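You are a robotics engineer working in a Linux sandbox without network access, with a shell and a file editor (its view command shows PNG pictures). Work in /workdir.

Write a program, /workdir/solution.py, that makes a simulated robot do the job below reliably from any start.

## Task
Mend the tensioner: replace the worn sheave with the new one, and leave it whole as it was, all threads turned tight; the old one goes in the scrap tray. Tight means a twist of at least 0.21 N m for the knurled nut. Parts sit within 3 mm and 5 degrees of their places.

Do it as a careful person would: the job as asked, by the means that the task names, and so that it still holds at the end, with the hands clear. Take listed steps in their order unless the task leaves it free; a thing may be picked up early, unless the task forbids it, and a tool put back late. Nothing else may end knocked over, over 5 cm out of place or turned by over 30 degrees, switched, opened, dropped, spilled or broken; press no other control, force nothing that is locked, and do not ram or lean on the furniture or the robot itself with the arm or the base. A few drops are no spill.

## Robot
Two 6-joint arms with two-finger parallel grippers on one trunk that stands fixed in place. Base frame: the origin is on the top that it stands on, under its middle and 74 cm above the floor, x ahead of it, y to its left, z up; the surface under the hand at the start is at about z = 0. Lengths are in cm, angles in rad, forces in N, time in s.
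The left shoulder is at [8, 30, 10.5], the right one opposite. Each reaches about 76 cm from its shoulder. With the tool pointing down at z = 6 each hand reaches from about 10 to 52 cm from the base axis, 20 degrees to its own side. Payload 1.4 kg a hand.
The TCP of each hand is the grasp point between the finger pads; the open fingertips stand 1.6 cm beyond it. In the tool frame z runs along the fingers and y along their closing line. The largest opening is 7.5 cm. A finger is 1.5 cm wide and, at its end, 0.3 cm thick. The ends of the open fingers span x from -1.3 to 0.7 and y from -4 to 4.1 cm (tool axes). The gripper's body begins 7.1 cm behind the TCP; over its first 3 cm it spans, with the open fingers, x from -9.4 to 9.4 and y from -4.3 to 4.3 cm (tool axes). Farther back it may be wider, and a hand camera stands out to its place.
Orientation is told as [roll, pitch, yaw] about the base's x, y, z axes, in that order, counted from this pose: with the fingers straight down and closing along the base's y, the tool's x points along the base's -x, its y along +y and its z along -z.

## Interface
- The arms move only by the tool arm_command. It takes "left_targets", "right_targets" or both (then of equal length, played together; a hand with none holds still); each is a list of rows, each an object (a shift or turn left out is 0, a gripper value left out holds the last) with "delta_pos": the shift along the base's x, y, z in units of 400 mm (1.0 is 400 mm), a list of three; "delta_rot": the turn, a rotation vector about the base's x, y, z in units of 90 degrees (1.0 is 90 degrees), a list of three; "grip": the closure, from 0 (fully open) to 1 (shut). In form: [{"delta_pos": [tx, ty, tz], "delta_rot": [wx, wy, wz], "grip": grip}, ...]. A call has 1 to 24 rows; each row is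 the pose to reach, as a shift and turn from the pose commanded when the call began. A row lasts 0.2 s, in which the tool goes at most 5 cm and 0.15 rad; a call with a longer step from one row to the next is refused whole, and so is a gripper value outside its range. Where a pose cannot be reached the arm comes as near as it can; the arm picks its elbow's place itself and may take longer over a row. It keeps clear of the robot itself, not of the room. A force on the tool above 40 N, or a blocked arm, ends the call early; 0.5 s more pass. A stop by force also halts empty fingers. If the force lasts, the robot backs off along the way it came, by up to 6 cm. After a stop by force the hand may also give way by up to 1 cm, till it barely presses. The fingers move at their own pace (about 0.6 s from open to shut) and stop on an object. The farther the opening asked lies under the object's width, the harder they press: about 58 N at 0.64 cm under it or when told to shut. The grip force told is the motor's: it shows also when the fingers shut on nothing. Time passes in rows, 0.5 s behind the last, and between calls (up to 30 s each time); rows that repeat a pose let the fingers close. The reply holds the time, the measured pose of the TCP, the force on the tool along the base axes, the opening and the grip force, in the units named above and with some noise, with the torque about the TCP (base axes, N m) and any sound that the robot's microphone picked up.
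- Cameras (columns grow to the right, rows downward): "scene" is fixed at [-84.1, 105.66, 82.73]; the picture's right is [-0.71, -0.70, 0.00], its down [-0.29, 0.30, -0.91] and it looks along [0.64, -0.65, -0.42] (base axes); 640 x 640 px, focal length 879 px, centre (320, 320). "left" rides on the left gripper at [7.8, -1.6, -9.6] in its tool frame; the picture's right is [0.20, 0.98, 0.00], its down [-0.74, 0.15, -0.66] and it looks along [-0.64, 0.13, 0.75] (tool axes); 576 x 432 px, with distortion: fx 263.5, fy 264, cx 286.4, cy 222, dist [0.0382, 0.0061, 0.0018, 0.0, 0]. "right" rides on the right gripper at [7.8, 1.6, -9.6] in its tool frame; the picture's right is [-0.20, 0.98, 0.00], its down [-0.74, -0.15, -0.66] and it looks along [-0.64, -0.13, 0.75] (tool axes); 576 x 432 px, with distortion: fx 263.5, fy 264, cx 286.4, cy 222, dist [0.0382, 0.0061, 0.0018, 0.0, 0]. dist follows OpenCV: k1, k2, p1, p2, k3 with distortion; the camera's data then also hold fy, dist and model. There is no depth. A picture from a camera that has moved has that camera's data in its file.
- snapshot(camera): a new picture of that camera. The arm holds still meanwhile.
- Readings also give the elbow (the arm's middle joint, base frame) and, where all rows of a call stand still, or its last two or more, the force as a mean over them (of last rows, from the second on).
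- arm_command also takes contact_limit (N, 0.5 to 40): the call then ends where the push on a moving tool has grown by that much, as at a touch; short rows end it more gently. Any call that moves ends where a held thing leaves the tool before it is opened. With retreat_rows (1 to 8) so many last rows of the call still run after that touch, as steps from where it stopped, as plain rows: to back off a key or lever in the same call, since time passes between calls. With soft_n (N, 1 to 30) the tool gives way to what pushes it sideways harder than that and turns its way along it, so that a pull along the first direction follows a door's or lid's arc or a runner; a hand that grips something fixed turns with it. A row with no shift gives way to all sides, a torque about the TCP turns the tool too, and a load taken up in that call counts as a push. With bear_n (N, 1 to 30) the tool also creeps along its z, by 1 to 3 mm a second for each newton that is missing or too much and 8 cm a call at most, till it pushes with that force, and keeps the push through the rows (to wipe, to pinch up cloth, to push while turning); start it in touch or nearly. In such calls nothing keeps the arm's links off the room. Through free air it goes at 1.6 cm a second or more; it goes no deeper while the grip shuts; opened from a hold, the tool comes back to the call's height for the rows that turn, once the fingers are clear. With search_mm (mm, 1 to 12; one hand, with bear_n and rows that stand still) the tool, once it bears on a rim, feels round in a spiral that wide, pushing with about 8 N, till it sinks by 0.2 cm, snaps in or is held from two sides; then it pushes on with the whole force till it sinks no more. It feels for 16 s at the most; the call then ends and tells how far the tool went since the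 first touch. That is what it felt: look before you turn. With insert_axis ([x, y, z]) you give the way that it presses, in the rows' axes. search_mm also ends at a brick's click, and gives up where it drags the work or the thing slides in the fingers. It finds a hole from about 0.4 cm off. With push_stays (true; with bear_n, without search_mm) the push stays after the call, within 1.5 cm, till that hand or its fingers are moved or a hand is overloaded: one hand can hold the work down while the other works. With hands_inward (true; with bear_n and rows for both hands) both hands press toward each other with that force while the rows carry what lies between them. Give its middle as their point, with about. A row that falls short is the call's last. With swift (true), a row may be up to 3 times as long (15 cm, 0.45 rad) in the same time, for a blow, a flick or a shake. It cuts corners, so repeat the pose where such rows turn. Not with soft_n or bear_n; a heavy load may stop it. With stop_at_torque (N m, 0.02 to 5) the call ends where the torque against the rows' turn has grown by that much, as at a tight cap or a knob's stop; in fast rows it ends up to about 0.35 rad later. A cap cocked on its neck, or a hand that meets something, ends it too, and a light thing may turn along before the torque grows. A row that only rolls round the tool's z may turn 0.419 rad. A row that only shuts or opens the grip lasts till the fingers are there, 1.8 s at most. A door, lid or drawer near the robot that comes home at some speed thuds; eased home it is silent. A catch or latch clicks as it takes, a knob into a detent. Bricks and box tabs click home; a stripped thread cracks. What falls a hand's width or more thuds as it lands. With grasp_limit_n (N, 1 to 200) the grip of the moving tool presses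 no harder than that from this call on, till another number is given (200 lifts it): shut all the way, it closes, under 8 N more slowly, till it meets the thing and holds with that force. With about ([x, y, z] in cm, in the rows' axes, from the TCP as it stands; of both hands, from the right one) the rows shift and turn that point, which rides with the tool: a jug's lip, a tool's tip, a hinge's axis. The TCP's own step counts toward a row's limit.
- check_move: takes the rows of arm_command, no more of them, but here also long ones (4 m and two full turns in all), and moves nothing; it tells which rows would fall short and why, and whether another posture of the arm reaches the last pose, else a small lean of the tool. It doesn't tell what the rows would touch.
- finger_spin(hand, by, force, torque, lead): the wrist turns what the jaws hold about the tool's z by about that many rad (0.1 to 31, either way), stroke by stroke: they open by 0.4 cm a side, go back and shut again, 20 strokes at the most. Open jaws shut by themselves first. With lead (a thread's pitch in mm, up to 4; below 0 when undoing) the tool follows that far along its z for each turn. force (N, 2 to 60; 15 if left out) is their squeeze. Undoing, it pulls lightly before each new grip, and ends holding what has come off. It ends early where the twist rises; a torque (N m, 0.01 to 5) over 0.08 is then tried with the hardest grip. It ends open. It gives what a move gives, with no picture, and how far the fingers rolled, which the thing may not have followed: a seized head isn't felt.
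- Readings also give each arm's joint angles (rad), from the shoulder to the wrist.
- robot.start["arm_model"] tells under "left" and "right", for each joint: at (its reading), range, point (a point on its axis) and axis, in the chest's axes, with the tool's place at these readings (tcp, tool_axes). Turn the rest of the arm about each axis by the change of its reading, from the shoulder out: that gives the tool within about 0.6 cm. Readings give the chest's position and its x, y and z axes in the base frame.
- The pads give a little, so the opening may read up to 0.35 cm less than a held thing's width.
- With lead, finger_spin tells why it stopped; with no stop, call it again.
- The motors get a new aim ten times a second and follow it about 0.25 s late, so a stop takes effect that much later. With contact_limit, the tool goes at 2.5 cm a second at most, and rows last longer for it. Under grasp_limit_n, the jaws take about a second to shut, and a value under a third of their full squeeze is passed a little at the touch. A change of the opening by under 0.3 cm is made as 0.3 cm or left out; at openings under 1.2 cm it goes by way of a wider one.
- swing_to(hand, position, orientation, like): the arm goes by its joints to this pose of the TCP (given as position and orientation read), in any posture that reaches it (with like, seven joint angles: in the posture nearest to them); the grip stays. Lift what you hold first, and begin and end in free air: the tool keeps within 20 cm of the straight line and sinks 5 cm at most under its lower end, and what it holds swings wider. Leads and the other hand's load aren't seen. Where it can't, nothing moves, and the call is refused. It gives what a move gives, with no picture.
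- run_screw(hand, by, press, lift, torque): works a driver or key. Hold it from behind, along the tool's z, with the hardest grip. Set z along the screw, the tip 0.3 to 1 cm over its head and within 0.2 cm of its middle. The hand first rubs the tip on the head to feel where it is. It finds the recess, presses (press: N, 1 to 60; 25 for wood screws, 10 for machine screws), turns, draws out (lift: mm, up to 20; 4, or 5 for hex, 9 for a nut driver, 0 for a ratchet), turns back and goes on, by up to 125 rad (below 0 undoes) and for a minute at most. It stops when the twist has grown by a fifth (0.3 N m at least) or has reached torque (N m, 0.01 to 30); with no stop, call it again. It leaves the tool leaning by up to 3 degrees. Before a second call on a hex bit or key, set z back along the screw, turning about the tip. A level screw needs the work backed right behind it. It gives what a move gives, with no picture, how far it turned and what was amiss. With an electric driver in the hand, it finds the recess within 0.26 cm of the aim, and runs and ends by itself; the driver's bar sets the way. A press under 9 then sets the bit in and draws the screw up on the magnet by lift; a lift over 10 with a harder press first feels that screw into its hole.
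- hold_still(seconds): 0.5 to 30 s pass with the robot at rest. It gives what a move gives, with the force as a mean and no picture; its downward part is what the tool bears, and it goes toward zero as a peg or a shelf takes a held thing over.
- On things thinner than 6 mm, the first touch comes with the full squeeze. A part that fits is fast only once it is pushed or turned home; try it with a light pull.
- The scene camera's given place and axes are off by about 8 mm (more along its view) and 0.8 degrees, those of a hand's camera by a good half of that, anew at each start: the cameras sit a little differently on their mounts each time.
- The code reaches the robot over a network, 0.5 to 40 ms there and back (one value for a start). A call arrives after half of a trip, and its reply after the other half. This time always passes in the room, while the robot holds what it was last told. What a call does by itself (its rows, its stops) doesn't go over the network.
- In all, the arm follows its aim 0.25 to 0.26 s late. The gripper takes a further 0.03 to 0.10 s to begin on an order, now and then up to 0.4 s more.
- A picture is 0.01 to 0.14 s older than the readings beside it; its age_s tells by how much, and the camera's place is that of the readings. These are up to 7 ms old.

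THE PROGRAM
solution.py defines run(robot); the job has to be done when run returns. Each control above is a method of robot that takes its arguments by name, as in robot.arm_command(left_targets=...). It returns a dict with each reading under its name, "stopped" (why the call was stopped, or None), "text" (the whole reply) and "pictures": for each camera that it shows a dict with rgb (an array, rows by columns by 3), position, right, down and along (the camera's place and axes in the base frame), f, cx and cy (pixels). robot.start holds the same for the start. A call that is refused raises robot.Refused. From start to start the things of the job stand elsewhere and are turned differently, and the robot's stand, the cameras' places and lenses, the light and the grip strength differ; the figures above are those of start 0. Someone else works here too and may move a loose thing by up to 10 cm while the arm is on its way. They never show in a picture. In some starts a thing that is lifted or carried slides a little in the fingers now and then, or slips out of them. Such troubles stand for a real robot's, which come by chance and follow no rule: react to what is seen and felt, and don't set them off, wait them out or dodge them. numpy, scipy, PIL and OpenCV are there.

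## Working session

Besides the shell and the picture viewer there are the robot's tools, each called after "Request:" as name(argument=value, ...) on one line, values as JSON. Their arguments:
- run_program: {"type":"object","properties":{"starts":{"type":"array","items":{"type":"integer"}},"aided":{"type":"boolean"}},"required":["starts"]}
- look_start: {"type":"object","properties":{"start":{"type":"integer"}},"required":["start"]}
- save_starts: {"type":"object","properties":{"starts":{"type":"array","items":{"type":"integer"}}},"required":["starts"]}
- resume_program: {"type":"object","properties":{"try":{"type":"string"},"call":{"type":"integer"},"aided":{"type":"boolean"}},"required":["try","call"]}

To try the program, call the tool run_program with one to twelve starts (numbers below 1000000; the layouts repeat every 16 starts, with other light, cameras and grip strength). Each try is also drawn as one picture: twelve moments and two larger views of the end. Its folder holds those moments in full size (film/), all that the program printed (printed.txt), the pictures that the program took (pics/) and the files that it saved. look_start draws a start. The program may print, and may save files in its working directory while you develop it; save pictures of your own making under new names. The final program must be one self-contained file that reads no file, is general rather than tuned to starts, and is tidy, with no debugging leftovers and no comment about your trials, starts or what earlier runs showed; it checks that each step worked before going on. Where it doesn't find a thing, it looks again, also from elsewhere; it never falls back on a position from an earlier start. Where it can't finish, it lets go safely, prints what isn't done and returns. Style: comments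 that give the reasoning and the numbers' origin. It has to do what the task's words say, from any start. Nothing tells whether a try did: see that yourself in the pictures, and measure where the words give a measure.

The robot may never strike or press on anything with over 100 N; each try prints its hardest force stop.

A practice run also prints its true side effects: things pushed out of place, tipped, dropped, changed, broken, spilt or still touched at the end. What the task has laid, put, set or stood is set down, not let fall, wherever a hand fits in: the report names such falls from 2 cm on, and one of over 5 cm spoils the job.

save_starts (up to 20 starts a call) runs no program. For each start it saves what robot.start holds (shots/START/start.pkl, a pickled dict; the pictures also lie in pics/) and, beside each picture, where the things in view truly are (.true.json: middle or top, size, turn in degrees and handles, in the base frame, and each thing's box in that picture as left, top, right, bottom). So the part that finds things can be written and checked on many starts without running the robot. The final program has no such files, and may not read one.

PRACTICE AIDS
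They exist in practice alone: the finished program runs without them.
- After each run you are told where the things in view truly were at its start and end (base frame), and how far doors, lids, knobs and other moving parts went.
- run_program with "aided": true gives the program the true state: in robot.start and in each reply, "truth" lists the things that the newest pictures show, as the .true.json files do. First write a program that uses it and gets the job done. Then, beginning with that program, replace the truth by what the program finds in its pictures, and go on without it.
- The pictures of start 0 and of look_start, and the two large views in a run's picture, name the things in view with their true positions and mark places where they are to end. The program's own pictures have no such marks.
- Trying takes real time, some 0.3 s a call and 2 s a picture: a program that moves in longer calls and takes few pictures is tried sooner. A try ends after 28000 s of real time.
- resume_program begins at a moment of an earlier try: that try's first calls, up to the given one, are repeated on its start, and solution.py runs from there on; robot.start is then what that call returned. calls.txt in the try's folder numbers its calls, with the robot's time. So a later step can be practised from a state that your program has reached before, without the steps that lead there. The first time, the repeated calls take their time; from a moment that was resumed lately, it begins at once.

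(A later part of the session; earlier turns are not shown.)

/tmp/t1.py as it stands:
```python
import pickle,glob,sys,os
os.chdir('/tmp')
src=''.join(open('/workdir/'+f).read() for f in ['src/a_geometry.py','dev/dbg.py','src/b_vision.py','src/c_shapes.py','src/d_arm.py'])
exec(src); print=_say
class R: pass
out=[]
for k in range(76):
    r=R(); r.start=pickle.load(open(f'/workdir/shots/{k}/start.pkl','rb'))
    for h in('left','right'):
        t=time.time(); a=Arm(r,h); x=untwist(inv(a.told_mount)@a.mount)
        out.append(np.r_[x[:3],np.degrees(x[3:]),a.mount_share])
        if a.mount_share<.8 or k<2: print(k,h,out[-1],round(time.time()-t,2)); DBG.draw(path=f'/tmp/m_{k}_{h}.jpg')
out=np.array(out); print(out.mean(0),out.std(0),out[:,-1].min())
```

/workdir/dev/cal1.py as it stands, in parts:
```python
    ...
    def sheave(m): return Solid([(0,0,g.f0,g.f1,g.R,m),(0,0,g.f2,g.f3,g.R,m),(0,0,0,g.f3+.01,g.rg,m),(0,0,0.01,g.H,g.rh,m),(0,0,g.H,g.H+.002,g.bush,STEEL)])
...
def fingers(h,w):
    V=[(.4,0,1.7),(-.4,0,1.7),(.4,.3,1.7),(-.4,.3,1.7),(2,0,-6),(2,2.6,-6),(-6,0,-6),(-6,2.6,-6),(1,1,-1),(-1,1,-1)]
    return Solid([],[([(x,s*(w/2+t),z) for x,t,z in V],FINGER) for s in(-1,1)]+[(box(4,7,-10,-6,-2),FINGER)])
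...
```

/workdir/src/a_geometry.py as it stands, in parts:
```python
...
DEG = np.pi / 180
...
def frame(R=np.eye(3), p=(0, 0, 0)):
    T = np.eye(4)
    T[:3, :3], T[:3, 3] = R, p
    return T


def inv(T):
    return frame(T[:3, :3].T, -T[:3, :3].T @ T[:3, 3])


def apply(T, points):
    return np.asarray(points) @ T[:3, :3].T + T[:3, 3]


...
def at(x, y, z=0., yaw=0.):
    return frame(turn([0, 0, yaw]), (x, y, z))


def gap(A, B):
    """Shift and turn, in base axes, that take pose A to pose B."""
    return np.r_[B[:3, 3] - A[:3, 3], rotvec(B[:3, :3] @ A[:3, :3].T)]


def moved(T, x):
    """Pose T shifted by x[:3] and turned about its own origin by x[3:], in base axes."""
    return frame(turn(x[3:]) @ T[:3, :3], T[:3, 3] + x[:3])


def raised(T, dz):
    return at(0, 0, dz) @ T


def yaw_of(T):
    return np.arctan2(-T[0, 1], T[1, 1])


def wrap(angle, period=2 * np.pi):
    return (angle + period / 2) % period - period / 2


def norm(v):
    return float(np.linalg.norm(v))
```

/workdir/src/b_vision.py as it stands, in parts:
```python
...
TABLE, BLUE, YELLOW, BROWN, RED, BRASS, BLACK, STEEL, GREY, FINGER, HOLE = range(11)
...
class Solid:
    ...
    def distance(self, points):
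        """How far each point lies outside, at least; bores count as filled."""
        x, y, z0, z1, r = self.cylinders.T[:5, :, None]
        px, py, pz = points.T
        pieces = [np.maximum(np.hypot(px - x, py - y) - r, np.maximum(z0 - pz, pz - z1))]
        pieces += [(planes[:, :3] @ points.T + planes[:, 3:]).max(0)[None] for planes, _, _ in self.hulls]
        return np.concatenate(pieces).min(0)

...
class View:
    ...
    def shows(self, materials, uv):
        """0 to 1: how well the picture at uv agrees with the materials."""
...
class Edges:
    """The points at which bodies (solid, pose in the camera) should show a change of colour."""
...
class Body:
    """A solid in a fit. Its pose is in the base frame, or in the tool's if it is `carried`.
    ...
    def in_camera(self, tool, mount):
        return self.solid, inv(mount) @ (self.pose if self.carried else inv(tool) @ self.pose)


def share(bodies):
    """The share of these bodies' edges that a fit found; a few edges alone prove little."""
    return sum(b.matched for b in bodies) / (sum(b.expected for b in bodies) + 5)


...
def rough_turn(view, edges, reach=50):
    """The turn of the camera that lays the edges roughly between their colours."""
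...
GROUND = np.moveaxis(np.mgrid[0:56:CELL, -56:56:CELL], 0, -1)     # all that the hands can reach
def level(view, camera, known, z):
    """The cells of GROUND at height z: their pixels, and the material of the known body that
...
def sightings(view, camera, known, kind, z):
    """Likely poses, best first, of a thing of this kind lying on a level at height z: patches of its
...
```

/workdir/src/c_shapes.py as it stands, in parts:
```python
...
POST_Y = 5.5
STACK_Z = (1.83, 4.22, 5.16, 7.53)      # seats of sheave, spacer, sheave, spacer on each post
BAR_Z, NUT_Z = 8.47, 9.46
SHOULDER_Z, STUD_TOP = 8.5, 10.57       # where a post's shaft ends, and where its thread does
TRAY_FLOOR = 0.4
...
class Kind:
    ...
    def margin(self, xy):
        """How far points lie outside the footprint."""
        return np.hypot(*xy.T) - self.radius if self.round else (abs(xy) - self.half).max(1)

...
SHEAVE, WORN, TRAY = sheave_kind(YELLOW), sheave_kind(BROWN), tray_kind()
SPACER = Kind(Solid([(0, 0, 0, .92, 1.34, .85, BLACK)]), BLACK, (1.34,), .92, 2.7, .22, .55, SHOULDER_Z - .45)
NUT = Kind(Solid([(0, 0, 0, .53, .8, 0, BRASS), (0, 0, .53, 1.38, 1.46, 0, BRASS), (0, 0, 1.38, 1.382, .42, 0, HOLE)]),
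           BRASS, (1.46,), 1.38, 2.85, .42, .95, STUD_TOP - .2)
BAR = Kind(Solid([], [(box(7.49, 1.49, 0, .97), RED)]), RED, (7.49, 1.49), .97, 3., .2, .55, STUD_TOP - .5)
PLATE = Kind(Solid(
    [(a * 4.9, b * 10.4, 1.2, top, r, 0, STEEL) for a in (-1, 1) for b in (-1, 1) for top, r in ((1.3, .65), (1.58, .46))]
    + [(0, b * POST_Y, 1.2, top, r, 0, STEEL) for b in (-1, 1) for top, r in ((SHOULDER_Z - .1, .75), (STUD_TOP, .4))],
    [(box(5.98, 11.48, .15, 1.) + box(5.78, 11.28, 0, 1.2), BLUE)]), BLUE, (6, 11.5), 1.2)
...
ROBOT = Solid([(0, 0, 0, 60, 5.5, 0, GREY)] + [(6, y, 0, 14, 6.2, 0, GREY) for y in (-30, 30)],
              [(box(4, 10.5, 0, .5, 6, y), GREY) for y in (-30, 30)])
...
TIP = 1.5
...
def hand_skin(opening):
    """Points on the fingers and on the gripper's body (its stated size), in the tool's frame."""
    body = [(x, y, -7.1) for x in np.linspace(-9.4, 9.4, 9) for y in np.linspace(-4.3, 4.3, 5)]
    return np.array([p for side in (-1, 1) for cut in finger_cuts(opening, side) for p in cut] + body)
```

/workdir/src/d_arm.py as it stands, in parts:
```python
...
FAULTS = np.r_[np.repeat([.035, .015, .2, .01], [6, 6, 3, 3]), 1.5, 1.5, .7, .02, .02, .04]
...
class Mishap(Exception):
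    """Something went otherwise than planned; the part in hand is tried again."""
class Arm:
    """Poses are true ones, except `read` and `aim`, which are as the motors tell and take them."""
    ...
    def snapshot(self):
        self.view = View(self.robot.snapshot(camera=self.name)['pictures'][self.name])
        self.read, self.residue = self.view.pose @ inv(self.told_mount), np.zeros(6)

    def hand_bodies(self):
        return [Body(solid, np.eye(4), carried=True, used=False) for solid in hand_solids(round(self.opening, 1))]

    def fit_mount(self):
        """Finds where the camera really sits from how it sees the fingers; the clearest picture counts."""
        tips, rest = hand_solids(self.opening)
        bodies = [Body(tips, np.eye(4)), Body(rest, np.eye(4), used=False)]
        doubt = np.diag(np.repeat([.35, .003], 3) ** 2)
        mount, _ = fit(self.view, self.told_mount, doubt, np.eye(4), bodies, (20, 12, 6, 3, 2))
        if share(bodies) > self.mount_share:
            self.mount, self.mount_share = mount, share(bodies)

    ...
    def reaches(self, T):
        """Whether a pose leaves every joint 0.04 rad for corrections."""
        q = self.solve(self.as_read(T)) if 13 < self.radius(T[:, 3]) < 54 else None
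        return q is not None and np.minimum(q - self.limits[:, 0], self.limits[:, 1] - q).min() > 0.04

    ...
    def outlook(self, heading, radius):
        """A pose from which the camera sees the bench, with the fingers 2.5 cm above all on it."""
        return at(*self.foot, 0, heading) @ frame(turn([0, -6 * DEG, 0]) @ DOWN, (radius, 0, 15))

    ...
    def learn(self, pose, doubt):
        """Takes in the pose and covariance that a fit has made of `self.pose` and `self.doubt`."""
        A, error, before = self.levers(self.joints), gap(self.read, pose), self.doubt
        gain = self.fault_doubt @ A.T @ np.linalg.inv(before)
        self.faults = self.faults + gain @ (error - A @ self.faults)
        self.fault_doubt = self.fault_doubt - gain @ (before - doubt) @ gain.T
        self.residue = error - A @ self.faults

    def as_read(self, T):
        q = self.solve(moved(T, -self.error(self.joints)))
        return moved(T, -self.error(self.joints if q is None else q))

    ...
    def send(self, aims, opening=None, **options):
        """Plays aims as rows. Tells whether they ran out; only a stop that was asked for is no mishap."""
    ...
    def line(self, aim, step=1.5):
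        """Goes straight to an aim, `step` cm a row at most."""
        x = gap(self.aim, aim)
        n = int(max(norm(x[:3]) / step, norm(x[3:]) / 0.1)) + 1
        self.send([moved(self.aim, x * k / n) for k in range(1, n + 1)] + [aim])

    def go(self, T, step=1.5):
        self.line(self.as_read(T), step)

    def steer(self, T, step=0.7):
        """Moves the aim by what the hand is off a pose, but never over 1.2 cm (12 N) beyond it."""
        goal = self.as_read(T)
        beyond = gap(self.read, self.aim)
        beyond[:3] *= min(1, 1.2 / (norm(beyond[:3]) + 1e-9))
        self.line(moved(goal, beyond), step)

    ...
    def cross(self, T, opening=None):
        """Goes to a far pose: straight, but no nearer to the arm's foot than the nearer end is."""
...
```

View /tmp/m_21_left.jpg

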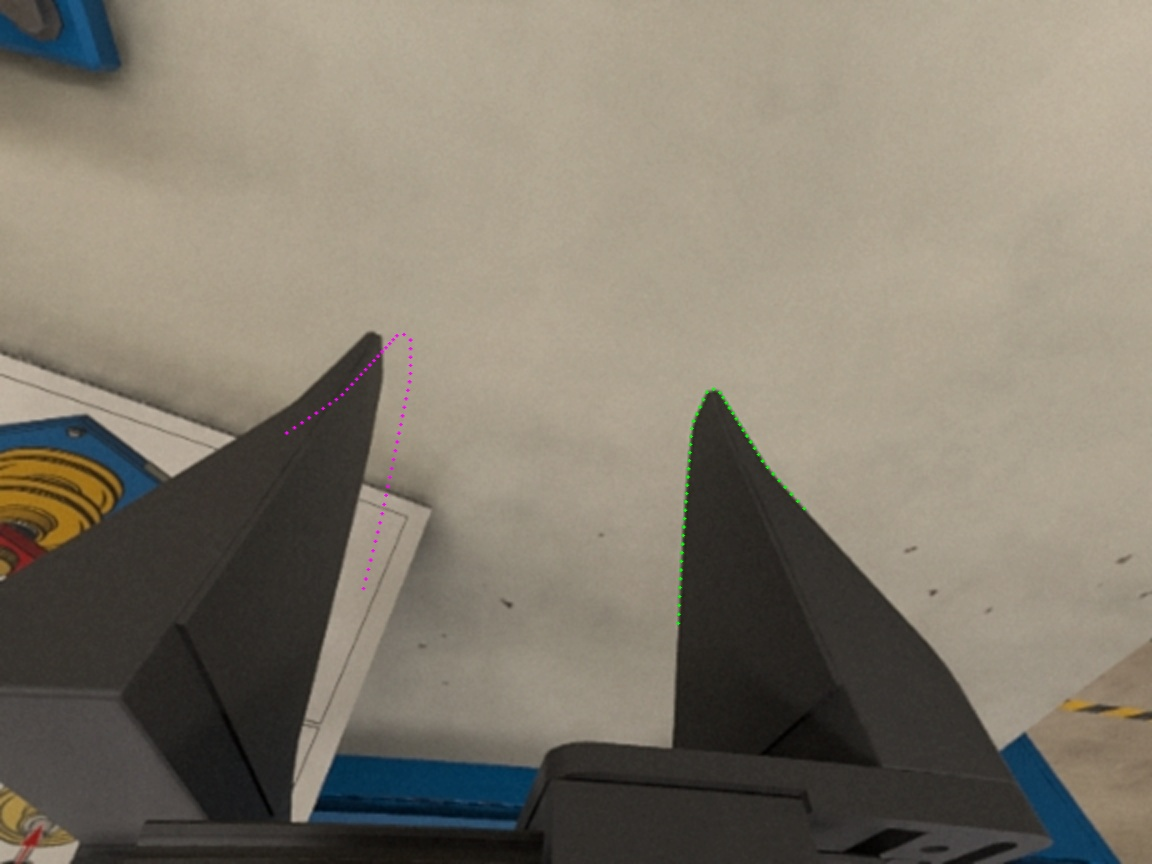

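```bash
cd /workdir && sed -i 's/np.repeat(\[.35, .003\], 3)/np.repeat([.5, .003], 3)/; s/(20, 12, 6, 3, 2))/(45, 30, 15, 6, 3, 2))/' src/d_arm.py && python /tmp/t1.py
cat > src/e_bench.py <<'EOF'
# ---------------------------------------------------------------- what is on the bench
# How far a thing may be off its last known pose (cm and rad, own axes).
LYING = np.array([.5, .5, .001, .0001, .0001, .1])
ON_POST = np.array([.02, .02, .3, .002, .002, .002])
IN_HAND = np.array([.15, .03, .15, .01, .04, .01])      # the pads fix y, but let it slide and swing
FINE, WIDE = (8, 4, 2, 2), (24, 14, 8, 4, 2, 2)         # px within which edges are sought, round by round


class Thing:
    """`pose` is in the base frame, in the tool's while the thing is held, and None while it is missing.
    A `mounted` thing is on the tensioner, so that the hand's pose can be taken from it."""

    def __init__(self, name, kind, seat=None):
        self.name, self.kind, self.seat = name, kind, seat
        self.pose, self.mounted, self.last = seat, seat is not None, None
        self.seen = False

    def lose(self, where):
        self.pose, self.mounted, self.last = None, False, where


class Bench:
    """Keeps track of the things and of the hands by fitting their drawings to the hand cameras' pictures."""

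    def __init__(self):
        self.new, self.tray = Thing('new sheave', SHEAVE), Thing('scrap tray', TRAY)
        self.things = []
        self.bare = np.zeros(GROUND.shape[:2], bool)

    def assemble(self, pose):
        self.plate, self.bar = Thing('plate', PLATE, pose), Thing('tie bar', BAR, pose @ at(0, 0, BAR_Z, 90 * DEG))
        self.nuts, self.stacks = [], []
        for side, y in (('right', -POST_Y), ('left', POST_Y)):
            self.nuts.append(Thing(f'{side} nut', NUT, pose @ at(0, y, NUT_Z)))
            self.stacks.append([Thing(f'{side} {name}', kind, pose @ at(0, y, z)) for name, kind, z in zip(
                ('lower sheave', 'lower spacer', 'upper sheave', 'upper spacer'), (SHEAVE, SPACER) * 2, STACK_Z)])
        self.things = [self.plate, self.bar, self.new, self.tray] + self.nuts + self.stacks[0] + self.stacks[1]

    def bodies(self, arm, free=()):
        """All known things as bodies. Loose ones may have been moved, so they count only when freed."""
        bodies = {}
        for t in self.things:
            if t.pose is not None:
                held = t is arm.held
                spread = IN_HAND if held else None if t not in free else ON_POST if t.mounted else LYING
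                bodies[t] = Body(t.kind.solid, t.pose, held, spread, t.mounted or spread is not None)
        return bodies

    def known(self, arm):
        """The known things and the hand, as the camera has them."""
        return [b.in_camera(arm.pose, arm.mount) for b in [*self.bodies(arm).values(), *arm.hand_bodies()]]

    def register(self, arm, free, doubt, rough):
        """Fits the arm's picture. Gives the hand's pose, its covariance and the bodies."""
        bodies = self.bodies(arm, free)
        everything, start = [*bodies.values(), *arm.hand_bodies()], None
        if rough:
            fixed = [i for i, t in enumerate(bodies) if t.mounted]
            R = rough_turn(arm.view, Edges(arm.view, self.known(arm), fixed, pitch=8))
            start = arm.pose @ arm.mount @ frame(R) @ inv(arm.mount)
        return *fit(arm.view, arm.pose, doubt, arm.mount, everything, WIDE if rough else FINE, start), bodies

    def look(self, arm, *free):
        """Takes a picture and updates the hand, what it holds and the `free` things, marking each as seen or not."""
        arm.snapshot()
        doubt = arm.doubt
        unsure = np.trace(doubt[3:, 3:]) > (1.2 * DEG) ** 2     # over 5 px: too far for the fine search
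        for rough in (unsure, True):
            pose, left, bodies = self.register(arm, free, doubt, rough)
            fixed = [b for t, b in bodies.items() if t.mounted]
            agrees = share(fixed) > 0.55 or sum(b.expected for b in fixed) < 60
            if agrees:
                break
            arm.fault_doubt = arm.fault_doubt + np.diag((0.2 * FAULTS) ** 2)
            doubt = arm.doubt
        DBG.look(arm, pose, left, bodies, free)
        if not agrees:
            raise Mishap('the tensioner does not look as expected')
        arm.learn(pose, left)
        for t, b in bodies.items():
            if b.spread is not None:
                t.seen = share([b]) > 0.45
                if t.seen:
                    t.pose = moved(t.pose, np.r_[0, 0, b.pose[2, 3] - t.pose[2, 3], 0, 0, 0]) if t.mounted else b.pose

    def spot_tensioner(self, arm):
        """Seeks the red bar in the arm's picture, and checks the whole tensioner round it."""
        arm.snapshot()
        hand = [b.in_camera(arm.pose, arm.mount) for b in arm.hand_bodies()]
        for bar in sightings(arm.view, arm.pose @ arm.mount, hand, BAR, BAR_Z):
            self.assemble(at(*bar[:2, 3], 0, wrap(yaw_of(bar) - 90 * DEG, np.pi)))
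            pose, _, bodies = self.register(arm, (), np.diag(np.repeat([2, .08], 3) ** 2), True)
            DBG.look(arm, pose, _, bodies, ())
            if share(bodies.values()) > 0.5 and sum(b.matched for b in bodies.values()) > 150:
                # The picture tells the hand's height and lean; for the rest the readings are all there is.
                error = at(*arm.pose[:2, 3], 0, yaw_of(arm.pose)) @ inv(at(*pose[:2, 3], 0, yaw_of(pose)))
                self.assemble(error @ self.plate.pose)
                return True
        self.things = []
        return False

    def brownness(self, arm, sheaves):
        """For each sheave, how many of its edge points are brown, less those that are yellow."""
        order = list(self.bodies(arm))
        edges = Edges(arm.view, self.known(arm), [order.index(t) for t in sheaves])
        inside = edges.uv - 3 * edges.normal
        vote = arm.view.shows(BROWN, inside) - arm.view.shows(YELLOW, inside)
        return np.array([vote[edges.body == order.index(t)].sum() for t in sheaves])

    def note_bare(self, arm):
        uv, expected = level(arm.view, arm.pose @ arm.mount, self.known(arm), 0)
        self.bare |= (expected == TABLE) & (arm.view.shows(TABLE, uv) > 0.5)

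    def spot(self, arm, thing):
        """Seeks a missing thing in the arm's picture: on the bench, and on whatever it may have fallen on."""
        known = self.known(arm)
        for pose in sightings(arm.view, arm.pose @ arm.mount, known, thing.kind, 0):
            body = Body(thing.kind.solid, pose, spread=2 * LYING)
            others = [*self.bodies(arm).values(), *arm.hand_bodies()]
            for b in others:
                b.used, b.spread = False, None
            fit(arm.view, arm.pose, np.eye(6) * 1e-8, arm.mount, [body] + others, WIDE[1:])
            DBG.spot(arm, thing, pose, body)
            if share([body]) > 0.6:
                thing.pose = body.pose
                if thing.last is not None:      # of its two like ends, the one that is turned less
                    turned = yaw_of(thing.pose) - yaw_of(thing.last)
                    thing.pose = thing.pose @ at(0, 0, 0, wrap(turned, np.pi) - turned)
                return True
        return False

    def clearance(self, points, but):
        """How near points come to the known things, but for one."""
        return min(t.kind.solid.distance(apply(inv(t.pose), points)).min()
                   for t in self.things if t.pose is not None and t is not but)

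    def is_bare(self, kind, pose):
        """Whether a thing would have 2.5 cm of free bench round it."""
        under = kind.margin(apply(inv(pose), np.c_[GROUND.reshape(-1, 2), np.zeros(self.bare.size)])[:, :2]) < 1.5
        return self.bare.ravel()[under].mean() > 0.97


EOF
cat > src/f_job.py <<'EOF'
# ---------------------------------------------------------------- the job
CROSS_Z = 12.2      # things travel at this height: the nuts' tops (10.9), the arm's sag (0.6) and 0.7 to spare
TILTS = np.array([8, 14, 20]) * DEG     # a leaning hand reaches farther: 40, 45 and 49 cm at that height
SPINS = np.array([0, 30, -30, 60, -60, 90, -90]) * DEG
PRESS = 0.35        # an aim this far below a touch presses with 4 N
TIGHT = 0.38        # N m over the joints' friction: 0.21 asked, plus four times the reading's noise
PARK, SCRAP, SEAT = 'on the bench', 'in the scrap tray', 'on the tensioner'


def at_height(pose, z):
    return raised(pose, z - pose[2, 3])


def upright(pose):
    return at(*pose[:3, 3], yaw_of(pose))


class Job:
    def __init__(self, robot):
        self.arms = [Arm(robot, 'right'), Arm(robot, 'left')]
        self.bench = Bench()
        self.todo = ['find the tensioner', 'mend it']

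    # -- getting about
    def rise(self, arm):
        """Goes straight up until the fingers and what they hold clear everything."""
        low = (arm.pose @ arm.held.pose)[2, 3] if arm.held else arm.pose[2, 3] - TIP
        if low < CROSS_Z - 0.7:
            arm.go(raised(arm.pose, CROSS_Z - low))

    def rest(self, arm):
        if not arm.resting:
            self.rise(arm)
            arm.cross(arm.outlook(-25 * DEG * arm.inward, 22))
            arm.resting = True

    def travel(self, arm, T, opening=None):
        for other in self.arms:
            if other is not arm:
                self.rest(other)
        arm.resting = False
        self.rise(arm)
        arm.cross(T, opening)

    def settle(self, arm, wanted, tolerance, *free):
        """Brings the hand to the pose that `wanted` gives, which may change with each picture."""
        for _ in range(4):
            for _ in range(4):      # friction swallows the first corrections
                if arm.off(wanted()) > 0.7 * tolerance:
                    arm.steer(wanted())
            self.watch(arm, *free)
            if arm.off(wanted()) < tolerance:
                return
        if arm.off(wanted()) > 0.5:
            raise Mishap('the hand does not get to its place')

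    def watch(self, arm, *free):
        """Looks, and makes sure that the held part and the free things are where they should be."""
        self.bench.look(arm, *free)
        if arm.held and arm.opening < arm.held.kind.width - 0.8:
            raise Mishap(f'the {arm.held.name} has left the fingers')
        for thing in free:
            if not thing.seen and not thing.mounted:
                thing.lose(thing.pose)
                self.bench.spot(arm, thing)
                raise Mishap(f'the {thing.name} is not where it was')

    # -- finding things
    def outlooks(self):
        """Views that cover all that the hands reach, the near middle first."""
        for radius, headings in ((16, (25, 70, -20)), (28, (55, 15, -25))):
            for arm in self.arms:
                for heading in headings:
                    yield arm, arm.outlook(heading * DEG * arm.inward, radius)

    def outlook_on(self, arm, point, short):
        """A view from `short` cm before a point."""
        heading = np.clip(arm.heading(point) * arm.inward, -80 * DEG, 72 * DEG) * arm.inward     # short of the mast
        return arm.outlook(heading, np.clip(arm.radius(point) - short, 16, 33))

    def find_tensioner(self):
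        for arm, T in self.outlooks():
            self.travel(arm, T, 7.5)
            if self.bench.spot_tensioner(arm):
                return arm
        raise Mishap('the tensioner is nowhere to be seen')

    def survey(self):
        """Finds the tensioner, and learns each arm's errors on it while looking round. Gives the worn sheave."""
        bench, first = self.bench, self.find_tensioner()
        sheaves = [t for stack in bench.stacks for t in stack[::2]]
        brown = np.zeros(len(sheaves))
        for arm in sorted(self.arms, key=lambda a: a is not first):
            for short in (16, 8):
                self.travel(arm, self.outlook_on(arm, bench.plate.pose[:, 3], short), 7.5)
                bench.look(arm)
                brown += bench.brownness(arm, sheaves)
                bench.note_bare(arm)
            for heading in (70, 25, -20):
                self.travel(arm, arm.outlook(heading * DEG * arm.inward, 16))
                self.glance(arm)
                arm.fit_mount()
        DBG.note('brown', brown)
        if brown.max() < 10:
            raise Mishap('no sheave looks worn')
        worn = sheaves[brown.argmax()]
        worn.name, worn.kind = 'worn sheave', WORN
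        return worn

    def glance(self, arm):
        self.bench.look(arm)
        for thing in self.bench.things:
            if thing.pose is None:
                self.bench.spot(arm, thing)
        self.bench.note_bare(arm)

    def search(self, thing):
        """Looks for a missing thing: round its last place, then everywhere."""
        views = list(self.outlooks())
        if thing.last is not None:
            point = thing.last[:, 3]
            views = [(arm, self.outlook_on(arm, point, short)) for arm in self.nearest(point) for short in (4, 12)] + views
        for arm, T in views:
            if thing.pose is None:
                self.travel(arm, T)
                self.glance(arm)
        if thing.pose is None:
            raise Mishap(f'the {thing.name} is nowhere to be seen')

    # -- planning
    def nearest(self, point):
        return sorted(self.arms, key=lambda arm: arm.radius(point))

    def stances(self, arm, thing, grip, pose, any_yaw=False):
        """Turnings of the thing at a pose in which the hand, with this grip, has reach and room."""
        yaws = arm.heading(pose[:, 3]) - yaw_of(grip) + SPINS if any_yaw or thing.kind.round else [yaw_of(pose)]
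        skin = hand_skin(thing.kind.opening)
        for yaw in yaws:
            turned = at(*pose[:3, 3], yaw)
            hand = turned @ grip
            points = np.concatenate([apply(raised(hand, dz), skin) for dz in (0, 3, 6)])
            if (ROBOT.distance(points).min() > 0.5 and self.bench.clearance(points, thing) > 0.15
                    and arm.reaches(hand) and arm.reaches(at_height(turned, CROSS_Z) @ grip)):
                yield turned

    def way(self, thing, start, goal):
        """An arm, grip and stance to take the thing at `start` such that it can be put at `goal`, if one is given."""
        ends = [start] if goal is None else [goal, start]
        for arm in sorted(self.arms, key=lambda arm: max(arm.radius(pose[:, 3]) for pose in ends)):
            for tilt, flip in product(TILTS, [0] if thing.kind.round else [0, np.pi]):
                grip = at(0, 0, 0, flip) @ thing.kind.grip(tilt)
                for pose in ends:
                    stance = next(self.stances(arm, thing, grip, pose), None)
                    if stance is None:
                        break
                else:
                    return arm, grip, stance
        return None

    def parking(self, arm, thing, grip, goal):
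        """A free place on the bench, near the arm's side of the tensioner, from which the thing can go on to `goal`."""
        bench, kind = self.bench, thing.kind
        towards = arm.foot - thing.seat[:2, 3]
        best = thing.seat[:2, 3] + 14 * towards / norm(towards)
        spots = GROUND[::4, ::4][bench.bare[::4, ::4]]
        for x, y in spots[np.argsort(np.linalg.norm(spots - best, axis=1))]:
            if bench.clearance(np.array([(x, y, 0.6)]), thing) < kind.half.min() + 2.5:
                continue
            for pose in self.stances(arm, thing, grip, at(x, y), any_yaw=True):
                outline = apply(pose, kind.skin)
                if (bench.clearance(outline, thing) > 2.5 and ROBOT.distance(outline).min() > 1.5
                        and bench.is_bare(kind, pose) and self.way(thing, pose, goal)):
                    return pose
                if kind.round:
                    break
        raise Mishap(f'there is no room for the {thing.name}')

    # -- taking
    def take(self, thing, arm, grip, stance):
        thing.pose = stance

        def above(dz):
            return lambda: raised(thing.pose, dz) @ grip

        self.travel(arm, at_height(stance, CROSS_Z) @ grip, thing.kind.opening)
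        if stance[2, 3] + 6 < CROSS_Z:
            arm.go(above(6)())
        self.watch(arm, thing)
        self.settle(arm, above(2.2), 0.25, thing)
        self.settle(arm, above(0), 0.15, thing)
        if thing.kind is NUT and thing.mounted:
            self.unscrew(arm, thing, grip)
        else:
            self.shut(arm, thing)
        # The closing fingers have centred and squared the part.
        pose = inv(arm.pose) @ thing.pose
        square = inv(grip)
        square[[0, 2], 3] = pose[[0, 2], 3]
        thing.pose, thing.mounted, arm.held = square, False, thing
        arm.go(raised(arm.pose, 2.5), 0.4)
        self.rise(arm)
        self.watch(arm)

    def shut(self, arm, thing):
        arm.grip(0)
        if abs(arm.opening - thing.kind.width + 0.1) > 0.45:
            arm.grip(thing.kind.opening)
            raise Mishap(f'the fingers missed the {thing.name}')

    # -- putting
    def holding(self, arm, pose):
        """The hand's pose that has the held part at a pose."""
        return pose @ inv(arm.held.pose)

    def lower(self, arm, z):
        """Aims the held part straight down at a height, looks, and gives the height that it has come to."""
        arm.steer(raised(arm.pose, z - (arm.pose @ arm.held.pose)[2, 3]), 0.3)
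        self.watch(arm)
        return (arm.pose @ arm.held.pose)[2, 3]

    def let_go(self, arm, mounted):
        thing = arm.held
        arm.send([arm.read])        # a pressing hand would spring down as it opens
        arm.grip(thing.kind.opening)
        thing.pose, thing.mounted, arm.held = upright(arm.pose @ thing.pose), mounted, None

    def set_down(self, arm, goal, *free):
        """Puts the held part on the bench or, with that among the free things, in the tray."""
        thing = arm.held
        self.travel(arm, self.holding(arm, at_height(goal(), CROSS_Z)))
        arm.go(self.holding(arm, raised(goal(), 6)))
        self.watch(arm, *free)
        self.settle(arm, lambda: self.holding(arm, raised(goal(), 4)), 0.4, *free)
        self.settle(arm, lambda: self.holding(arm, raised(goal(), 1)), 0.3)
        floor = goal()[2, 3]
        if self.lower(arm, floor - PRESS) > floor + 0.35:
            raise Mishap(f'something is under the {thing.name}')
        self.let_go(arm, False)
        thing.pose = at_height(thing.pose, floor)
        arm.go(raised(arm.pose, 4.5), 0.7)
        self.watch(arm, thing)

    def wiggle(self, arm):
        """Feels round with the pressed part: 0.45 cm outdoes the joints' friction and a miss of 0.15."""
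        centre = arm.aim
        radii = 0.45 * np.minimum(np.arange(2, 24) / 16, 1)
        arm.send([moved(centre, np.r_[r * np.cos(0.9 * k), r * np.sin(0.9 * k), 0, 0, 0, 1.2 * DEG * np.sin(2.1 * k)])
                  for k, r in enumerate(radii)] + [centre] * 2)
        self.watch(arm)
        return (arm.pose @ arm.held.pose)[2, 3]

    def enter(self, arm, seat):
        """Gets the held part onto its post. The bores leave 0.12 cm, less than the joints' friction, which
        however repeats: so after a miss the same dip is made again, shifted by what it missed."""
        mouth = arm.held.kind.mouth
        if mouth + 1.1 < STUD_TOP:
            self.settle(arm, lambda: self.holding(arm, at_height(seat, STUD_TOP + 0.7)), 0.2)
        self.settle(arm, lambda: self.holding(arm, at_height(seat, max(mouth + 1.1, 0))), 0.08)
        for dip in range(8):
            above = arm.aim
            if self.lower(arm, mouth - 0.6) < mouth:
                return
            miss = gap(arm.pose @ arm.held.pose, seat) * (1, 1, 0, 1, 1, 1)
            DBG.note('missed by', miss)
            if (dip % 2 or norm(miss[:2]) < 0.08) and self.wiggle(arm) < mouth:
                return
            arm.line(moved(above, miss), 0.4)
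        raise Mishap(f'the {arm.held.name} does not go on its post')

    def mount(self, arm, seat):
        thing, home = arm.held, seat[2, 3]
        self.travel(arm, self.holding(arm, at_height(seat, CROSS_Z)))
        self.watch(arm)
        self.enter(arm, seat)
        if thing.kind is NUT:
            self.screw_on(arm, thing)
        else:
            z = self.lower(arm, home - PRESS)
            for _ in range(3):
                if z > home + 0.2:
                    self.lower(arm, home - PRESS)
                    z = self.wiggle(arm)
            if z > home + 0.2:
                raise Mishap(f'the {thing.name} sticks on its post')
            self.let_go(arm, True)
            thing.pose = seat
        arm.go(raised(arm.pose, 3), 0.7)
        self.watch(arm, thing)
        if not thing.seen or abs(thing.pose[2, 3] - home) > 0.2:
            raise Mishap(f'the {thing.name} is not down on its seat')
        thing.pose = thing.seat

    # -- the nuts
    def round_nut(self, arm, nut, grip, spin, dz=0.):
        """The hand's pose on the nut, turned about the stud. The hand leans, so the wrist alone can't do this."""
        return at(*nut.seat[:2, 3], nut.pose[2, 3] + dz, arm.heading(nut.seat[:, 3]) + spin) @ grip

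    def span(self, arm, nut, grip):
        """How far to either side the hand can turn the nut, even at the stud's top."""
        dz = STUD_TOP + 0.4 - nut.pose[2, 3]
        for span in np.array([80, 65, 50]) * DEG:
            if all(arm.reaches(self.round_nut(arm, nut, grip, side * span, dz)) for side in (-1, 1)):
                return span
        return 35 * DEG

    def stroke(self, arm, nut, grip, end, dz, **options):
        start = arm.spin(arm.pose)
        spins = np.linspace(start, end, int(abs(end - start) / (8 * DEG)) + 2)[1:]
        return arm.send([arm.as_read(self.round_nut(arm, nut, grip, spin, dz)) for spin in spins], **options)

    def regrip(self, arm, nut, grip, spin, sag):
        """Takes the nut anew at another spin. Gives the sag, by which strokes have to be aimed too high."""
        if arm.opening < NUT.opening - 0.5:
            arm.grip(NUT.opening)
        self.stroke(arm, nut, grip, spin, sag)
        low = self.round_nut(arm, nut, grip, spin)[2, 3] - arm.pose[2, 3]
        if abs(low) > 0.15:
            sag = np.clip(sag + low, -0.3, 1.)
            arm.go(self.round_nut(arm, nut, grip, spin, sag))
        self.shut(arm, nut)
        return sag

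    def unscrew(self, arm, nut, grip):
        """Ends with the freed nut in the fingers. Its thread is 6 turns of 0.125 cm long."""
        span, sag = self.span(arm, nut, grip), 0.2
        self.stroke(arm, nut, grip, -span / 2, sag)
        self.watch(arm)
        for _ in range(int(9 * np.pi / span)):
            sag = self.regrip(arm, nut, grip, -span, sag)
            self.stroke(arm, nut, grip, span, sag)
            z = nut.pose[2, 3]
            if z > NUT_Z + 0.5:     # near the end: a pull of 7 N tells whether it is off
                arm.go(self.round_nut(arm, nut, grip, span, sag + 0.7), 0.25)
            self.watch(arm, nut)
            DBG.note('nut z', nut.pose[2, 3])
            if z > NUT_Z + 0.5:
                if nut.pose[2, 3] > z + 0.25:
                    self.stroke(arm, nut, grip, span / 3, sag)
                    nut.pose = upright(arm.pose @ inv(grip))
                    return
                arm.go(self.round_nut(arm, nut, grip, span, sag))
        arm.grip(NUT.opening)
        raise Mishap(f'the {nut.name} does not come off')

    def screw_on(self, arm, nut):
        """Runs the held nut, which sits on the stud's end, down and tightens it. Ends with open fingers."""
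        grip, held = NUT.grip(np.arccos(-arm.pose[2, 2])), inv(nut.pose)
        held = at(0, 0, 0, -yaw_of(held)) @ held
        nut.pose, nut.mounted, arm.held = at_height(nut.seat, (arm.pose @ nut.pose)[2, 3]), True, None
        span, sag, friction = self.span(arm, nut, grip), 0.2, []
        self.stroke(arm, nut, held, span, -0.1)
        self.stroke(arm, nut, held, -span, -0.3)
        for _ in range(int(10 * np.pi / span)):
            self.watch(arm, nut)
            DBG.note('nut z', nut.pose[2, 3], arm.torque)
            sag = self.regrip(arm, nut, grip, span, sag)
            press = 0.45 if nut.pose[2, 3] > NUT_Z + 0.55 else 0.1      # till the thread has surely caught
            if self.stroke(arm, nut, grip, -span, sag - press, stop_at_torque=0.15):
                friction.append(abs(arm.torque))
                continue
            self.watch(arm, nut)
            if nut.pose[2, 3] < NUT_Z + 0.15 and self.tighten(arm, nut, grip, sag, np.median(friction or [0.1])):
                arm.go(self.round_nut(arm, nut, grip, arm.spin(arm.pose), sag))
                arm.grip(NUT.opening)
                return
        arm.grip(NUT.opening)
        raise Mishap(f'the {nut.name} does not run down')

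    def tighten(self, arm, nut, grip, sag, friction):
        """The twist grows by 0.08 N m in 3 degrees, and the fingers would slip at 0.75."""
        self.regrip(arm, nut, grip, 20 * DEG, sag)
        last = 0
        for spin in np.arange(17, -20, -3) * DEG:
            arm.send([arm.as_read(self.round_nut(arm, nut, grip, spin, sag))] * 2)
            DBG.note('twist', arm.torque, friction)
            if (arm.torque + last) / 2 - friction > TIGHT - 0.04:
                return True
            last = arm.torque
        return False

    # -- whole moves
    def goal(self, thing, place):
        return at_height(self.bench.tray.pose, TRAY_FLOOR) if place is SCRAP else thing.seat

    def carry(self, thing, place):
        """One leg of a part's way. Tells whether it has arrived; if no one hand can do it, it is put down between them."""
        bench = self.bench
        arm = next((arm for arm in self.arms if arm.held is thing), None)
        for missing in [thing] + [bench.tray] * (place is SCRAP):
            if missing.pose is None:
                self.search(missing)
        goal = self.goal(thing, place)
        if arm is None:
            way = (place is not PARK and self.way(thing, thing.pose, goal)) or self.way(thing, thing.pose, None)
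            if not way:
                raise Mishap(f'no hand can get at the {thing.name}')
            arm = way[0]
            self.take(thing, *way)
        grip = inv(thing.pose)
        stance = None if place is PARK else next(self.stances(arm, thing, grip, goal), None)
        if stance is None:
            spot = self.parking(arm, thing, grip, goal)
            self.set_down(arm, lambda: spot)
            return place is PARK
        if place is SEAT:
            self.mount(arm, stance)
            return True
        self.set_down(arm, lambda: at(*bench.tray.pose[:2, 3], TRAY_FLOOR, yaw_of(stance)), bench.tray)
        return True

    def bring(self, thing, place):
        for _ in range(8):
            try:
                if self.carry(thing, place):
                    return
            except Mishap as mishap:
                print(f'Trying again: {mishap}.')
                self.recover()
        raise Mishap(f'the {thing.name} could not be put {place}')

    def recover(self):
        for arm in self.arms:
            if arm.held and arm.opening < arm.held.kind.width - 0.8:
                arm.held.lose(upright(arm.pose @ arm.held.pose))
                arm.held = None

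    def mend(self):
        bench = self.bench
        worn = self.survey()
        for thing in (bench.new, bench.tray):
            self.search(thing)
        bench.new.seat = worn.seat
        stack = next(stack for stack in bench.stacks if worn in stack)
        above = bench.nuts + [bench.bar] + stack[:stack.index(worn):-1]
        steps = [(t, PARK) for t in above] + [(worn, SCRAP)] + [(t, SEAT) for t in [bench.new] + above[::-1]]
        self.steps(steps)

    def steps(self, steps):
        while steps:
            self.todo = [f'put the {thing.name} {place}' for thing, place in steps]
            DBG.step(self, steps)
            self.bring(*steps.pop(0))
        self.todo = []
        for arm in self.arms:
            self.rest(arm)


def run(robot):
    job = Job(robot)
    try:
        job.mend()
    except Mishap as mishap:
        print(f'Given up: {mishap}. Not done: {"; ".join(job.todo)}.')
EOF
cat > dev/dbg.py <<'EOF'
import pickle, os, time, sys, traceback
np.set_printoptions(suppress=True, linewidth=220, precision=2)
_say=print
_log=open('log.txt','a')
def print(*a,**k): _say(*a,**k); _say('!!!',*a,**k,file=_log,flush=True)
def _p(*a,**k): _say(*a,**k,file=_log,flush=True)
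class DBG:
    n=0; last=None; base=0; reply=None; t0=time.time()
    @staticmethod
    def fit(view,edges,off,found,seen): DBG.last=(view,edges,off,found,seen)
    @staticmethod
    def draw(tag='',sc=1.5,path=None):
        view,e,off,found,seen=DBG.last
        im=cv2.resize(np.clip(view.rgb*view.white,0,255).astype(np.uint8)[:,:,::-1],None,fx=sc,fy=sc,interpolation=cv2.INTER_CUBIC)
        for u,s,n,o,g in zip(e.uv,seen,e.normal,off,found):
            p=s-n*o
            q=tuple(np.round(((p+.5)*sc-.5)*16).astype(int))
            cv2.circle(im,q,16,((0,255,0) if abs(o)<1.2 else (255,255,0)) if g else (255,0,255),-1,cv2.LINE_AA,4)
        if path: cv2.imwrite(path,im); return
        os.makedirs('fit',exist_ok=True)
        cv2.imwrite(f'fit/{DBG.n:03d}_{tag}.jpg',im,[cv2.IMWRITE_JPEG_QUALITY,80]); DBG.n+=1
    @staticmethod
    def call(arm): return DBG.base+getattr(arm.robot,'_n',0)
    @staticmethod
    def extra(r): return [l for l in r['text'].split('\n') if not (l.startswith(('t:','left_','right_','chest')) or 'joints allow' in l)]
    @staticmethod
    def sent(arm,r,T,options):
        x=gap(T,arm.read); P=arm.pose
        _p(f"   [{DBG.call(arm)}] t={r['t']} {arm.name[0]} pos",P[:3,3],'spin',round(np.degrees(arm.spin(P))),'lag',x[:3],np.degrees(x[3:]).round(1),'F',np.array(r[arm.name+'_ft_force']),'w',arm.opening,r[arm.name+'_finger_force'],options or '',r['stopped'] or '',DBG.extra(r) or '')
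    @staticmethod
    def look(arm,pose,left,bodies,free):
        s=gap(arm.pose,pose); DBG.draw(arm.name[0]+str(DBG.call(arm)))
        fixed=[b for t,b in bodies.items() if t.mounted]
        _p(f'  look {DBG.n-1} [{DBG.call(arm)}] {arm.name[0]} pos',pose[:3,3],'surprise',s[:3],np.degrees(s[3:]).round(1),'sd',np.sqrt(np.diag(left))[:3].max().round(2),f'{sum(b.matched for b in fixed)}/{sum(b.expected for b in fixed)}',
           *[f'| {t.name} {b.matched}/{b.expected} {(pose@b.pose if b.carried else b.pose)[:3,3]}'+(f' ax {np.degrees((pose@b.pose)[:2,2]).round(1)} in {b.pose[:3,3]}' if b.carried else '')+('' if t.kind.round else f' yaw {np.degrees(yaw_of(pose@b.pose if b.carried else b.pose)):.1f}') for t,b in bodies.items() if b.spread is not None])
    @staticmethod
    def spot(arm,thing,pose,body):
        DBG.draw('spot'); _p(f'  spot {DBG.n-1}',thing.name,pose[:3,3],'->',body.pose[:3,3],f'yaw {np.degrees(yaw_of(body.pose)):.0f} {body.matched}/{body.expected}')
    @staticmethod
    def note(*a): _p('      ',*a)
    @staticmethod
    def step(job,steps):
        n=DBG.call(job.arms[0])-1
        _p('STEP',steps[0][0].name,steps[0][1],'call',n,'real',round(time.time()-DBG.t0),'cpu',round(time.process_time()))
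        th=job.bench.things; K={id(v):k for k,v in globals().items() if isinstance(v,Kind)}
        d=dict(call=n,W=job.bench.plate.pose,bare=job.bench.bare,things=[{**t.__dict__,'kind':K[id(t.kind)]} for t in th],steps=[(th.index(t),p) for t,p in steps],
               arms=[{k:v for k,v in a.__dict__.items() if k not in('robot','view','held')} for a in job.arms])
        pickle.dump(d,open(f'ck_{n}.pkl','wb'))
    @staticmethod
    def resume(robot,path):
        d=pickle.load(open('/workdir/runs/'+path,'rb')); job=Job.__new__(Job); job.arms=[]; DBG.base=d['call']
        for v in d['arms']:
            a=Arm.__new__(Arm); a.__dict__.update(v); a.robot=robot; a.held=None; job.arms.append(a)
        b=job.bench=Bench(); b.assemble(d['W']); b.bare=d['bare']
        for t,v in zip(b.things,d['things']): t.__dict__.update({**v,'kind':globals()[v['kind']]})
        P={p:p for p in(PARK,SCRAP,SEAT)}
        return job,[(b.things[i],P[p]) for i,p in d['steps']]
EOF
cat > dev/mk.sh <<'EOF'
#!/bin/sh
# usage: mk.sh [checkpoint]
cd /workdir
cat src/a_geometry.py dev/dbg.py src/b_vision.py src/c_shapes.py src/d_arm.py src/e_bench.py src/f_job.py > solution.py
if [ -n "$1" ]; then cat >> solution.py <<EOT

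def run(robot):
    job, steps = DBG.resume(robot, '$1')
    try:
        job.steps(steps${2:+[:$2]})
    except Mishap as mishap:
        print(f'Given up: {mishap}. Not done: {"; ".join(job.todo)}.')
EOT
fi
python -m py_compile solution.py
EOF
dev/mk.sh; rm -rf __pycache__
```

```text
0 left [ 0.15  0.33  0.22  0.04 -0.    0.03  0.94] 0.04
0 right [-0.08 -0.04 -0.11  0.02  0.04  0.18  0.93] 0.03
1 left [ 0.06  0.12  1.13 -0.03  0.06  0.22  0.96] 0.03
1 right [-0.16  0.3   0.65 -0.03  0.04  0.15  0.91] 0.03
[ 0.03 -0.   -0.02  0.    0.01  0.02  0.94] [0.26 0.28 0.58 0.04 0.04 0.14 0.03] 0.8
```

```bash
cd /workdir && cat > dev/mk.sh <<'EOF'
#!/bin/sh
# usage: mk.sh [checkpoint [steps]]
cd /workdir
cat src/a_geometry.py dev/dbg.py src/b_vision.py src/c_shapes.py src/d_arm.py src/e_bench.py src/f_job.py > solution.py
cat >> solution.py <<EOT

_run=run
def run(robot):
    robot=Spy(robot)
    try:
        if not '$1': return _run(robot)
        job, steps = DBG.resume(robot, '$1')
        job.steps(steps${2:+[:$2]})
    except Exception:
        print(traceback.format_exc())
    finally:
        _p('END real',round(time.time()-DBG.t0),'cpu',round(time.process_time()))
EOT
python -c "compile(open('solution.py').read(),'s','exec')"
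EOF
cat >> dev/dbg.py <<'EOF'
class Spy:
    def __init__(s,r): s._r=r
    def __getattr__(s,k): return getattr(s._r,k)
    def snapshot(s,**k):
        r=DBG.reply=s._r.snapshot(**k)
        old=getattr(DBG,'truth',{}); DBG.truth=old; new=[]
        for t in r.get('truth') or []:
            if 'centre' in t:
                key=(t['name'],tuple(t['centre']),t['tilt'])
                if key not in old: old[key]=1; new.append(f"{t['name']} {t['centre']} y{t['yaw']} t{t['tilt']}")
        if new: _p('      truth:','; '.join(new))
        return r
EOF
dev/mk.sh
```

```text
(no output)
```

Request:
run_program(starts=[0], aided=true)

```text
start 0: the program ran to its end; ended at 82 s after 54 calls; force stops 0; side effects: none; picture: runs/022_start0/film.png
truly, at the start (base frame, cm): sheave middle [25.5, 10.5, 3.0], turned -90.0 degrees; sheave middle [25.5, -0.5, 3.0], turned -90.0 degrees; sheave middle [25.5, 10.5, 6.3], turned -90.0 degrees; shaft spacer middle [25.5, 10.5, 8.0], turned -90.0 degrees; sheave middle [23.2, 32.9, 1.2], turned 83.0 degrees; shaft spacer middle [25.5, -0.5, 8.0], turned -90.0 degrees; tie bar middle [25.5, 5.0, 9.0], turned -90.0 degrees; knurled nut middle [25.5, 10.5, 10.2], turned -90.0 degrees; knurled nut middle [25.5, -0.5, 10.2], turned -90.0 degrees; worn sheave middle [25.5, -0.5, 6.3], turned -90.0 degrees; scrap top [21.2, -21.8, 0.4], turned -73.0 degrees; scrap tray middle [21.2, -21.8, 1.6], turned -73.0 degrees; repair clipboard middle [58.0, -43.0, 0.6], turned -99.0 degrees; tensioner leaflet middle [53.3, 1.0, 13.3], turned -78.0 degrees
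truly, at the end (base frame, cm): sheave middle [25.5, 10.5, 3.0], turned -90.0 degrees; sheave middle [25.5, -0.5, 3.0], turned -90.0 degrees; sheave middle [25.5, 10.5, 6.3], turned -90.0 degrees; shaft spacer middle [25.5, 10.5, 8.0], turned -90.0 degrees; sheave middle [23.2, 32.9, 1.2], turned 83.0 degrees; shaft spacer middle [25.5, -0.5, 8.0], turned -90.0 degrees; tie bar middle [25.5, 5.0, 9.0], turned -90.0 degrees; knurled nut middle [25.5, 10.5, 10.2], turned -90.0 degrees; knurled nut middle [25.5, -0.5, 10.2], turned -90.0 degrees; worn sheave middle [25.5, -0.5, 6.3], turned -90.0 degrees; scrap top [21.2, -21.8, 0.4], turned -73.0 degrees; scrap tray middle [21.2, -21.8, 1.6], turned -73.0 degrees; repair clipboard middle [58.0, -43.0, 0.6], turned -99.0 degrees; sheave grease tin middle [63.0, 50.0, 3.8], turned -131.0 degrees
Given up: the scrap tray is nowhere to be seen. Not done: find the tensioner; mend it.
```

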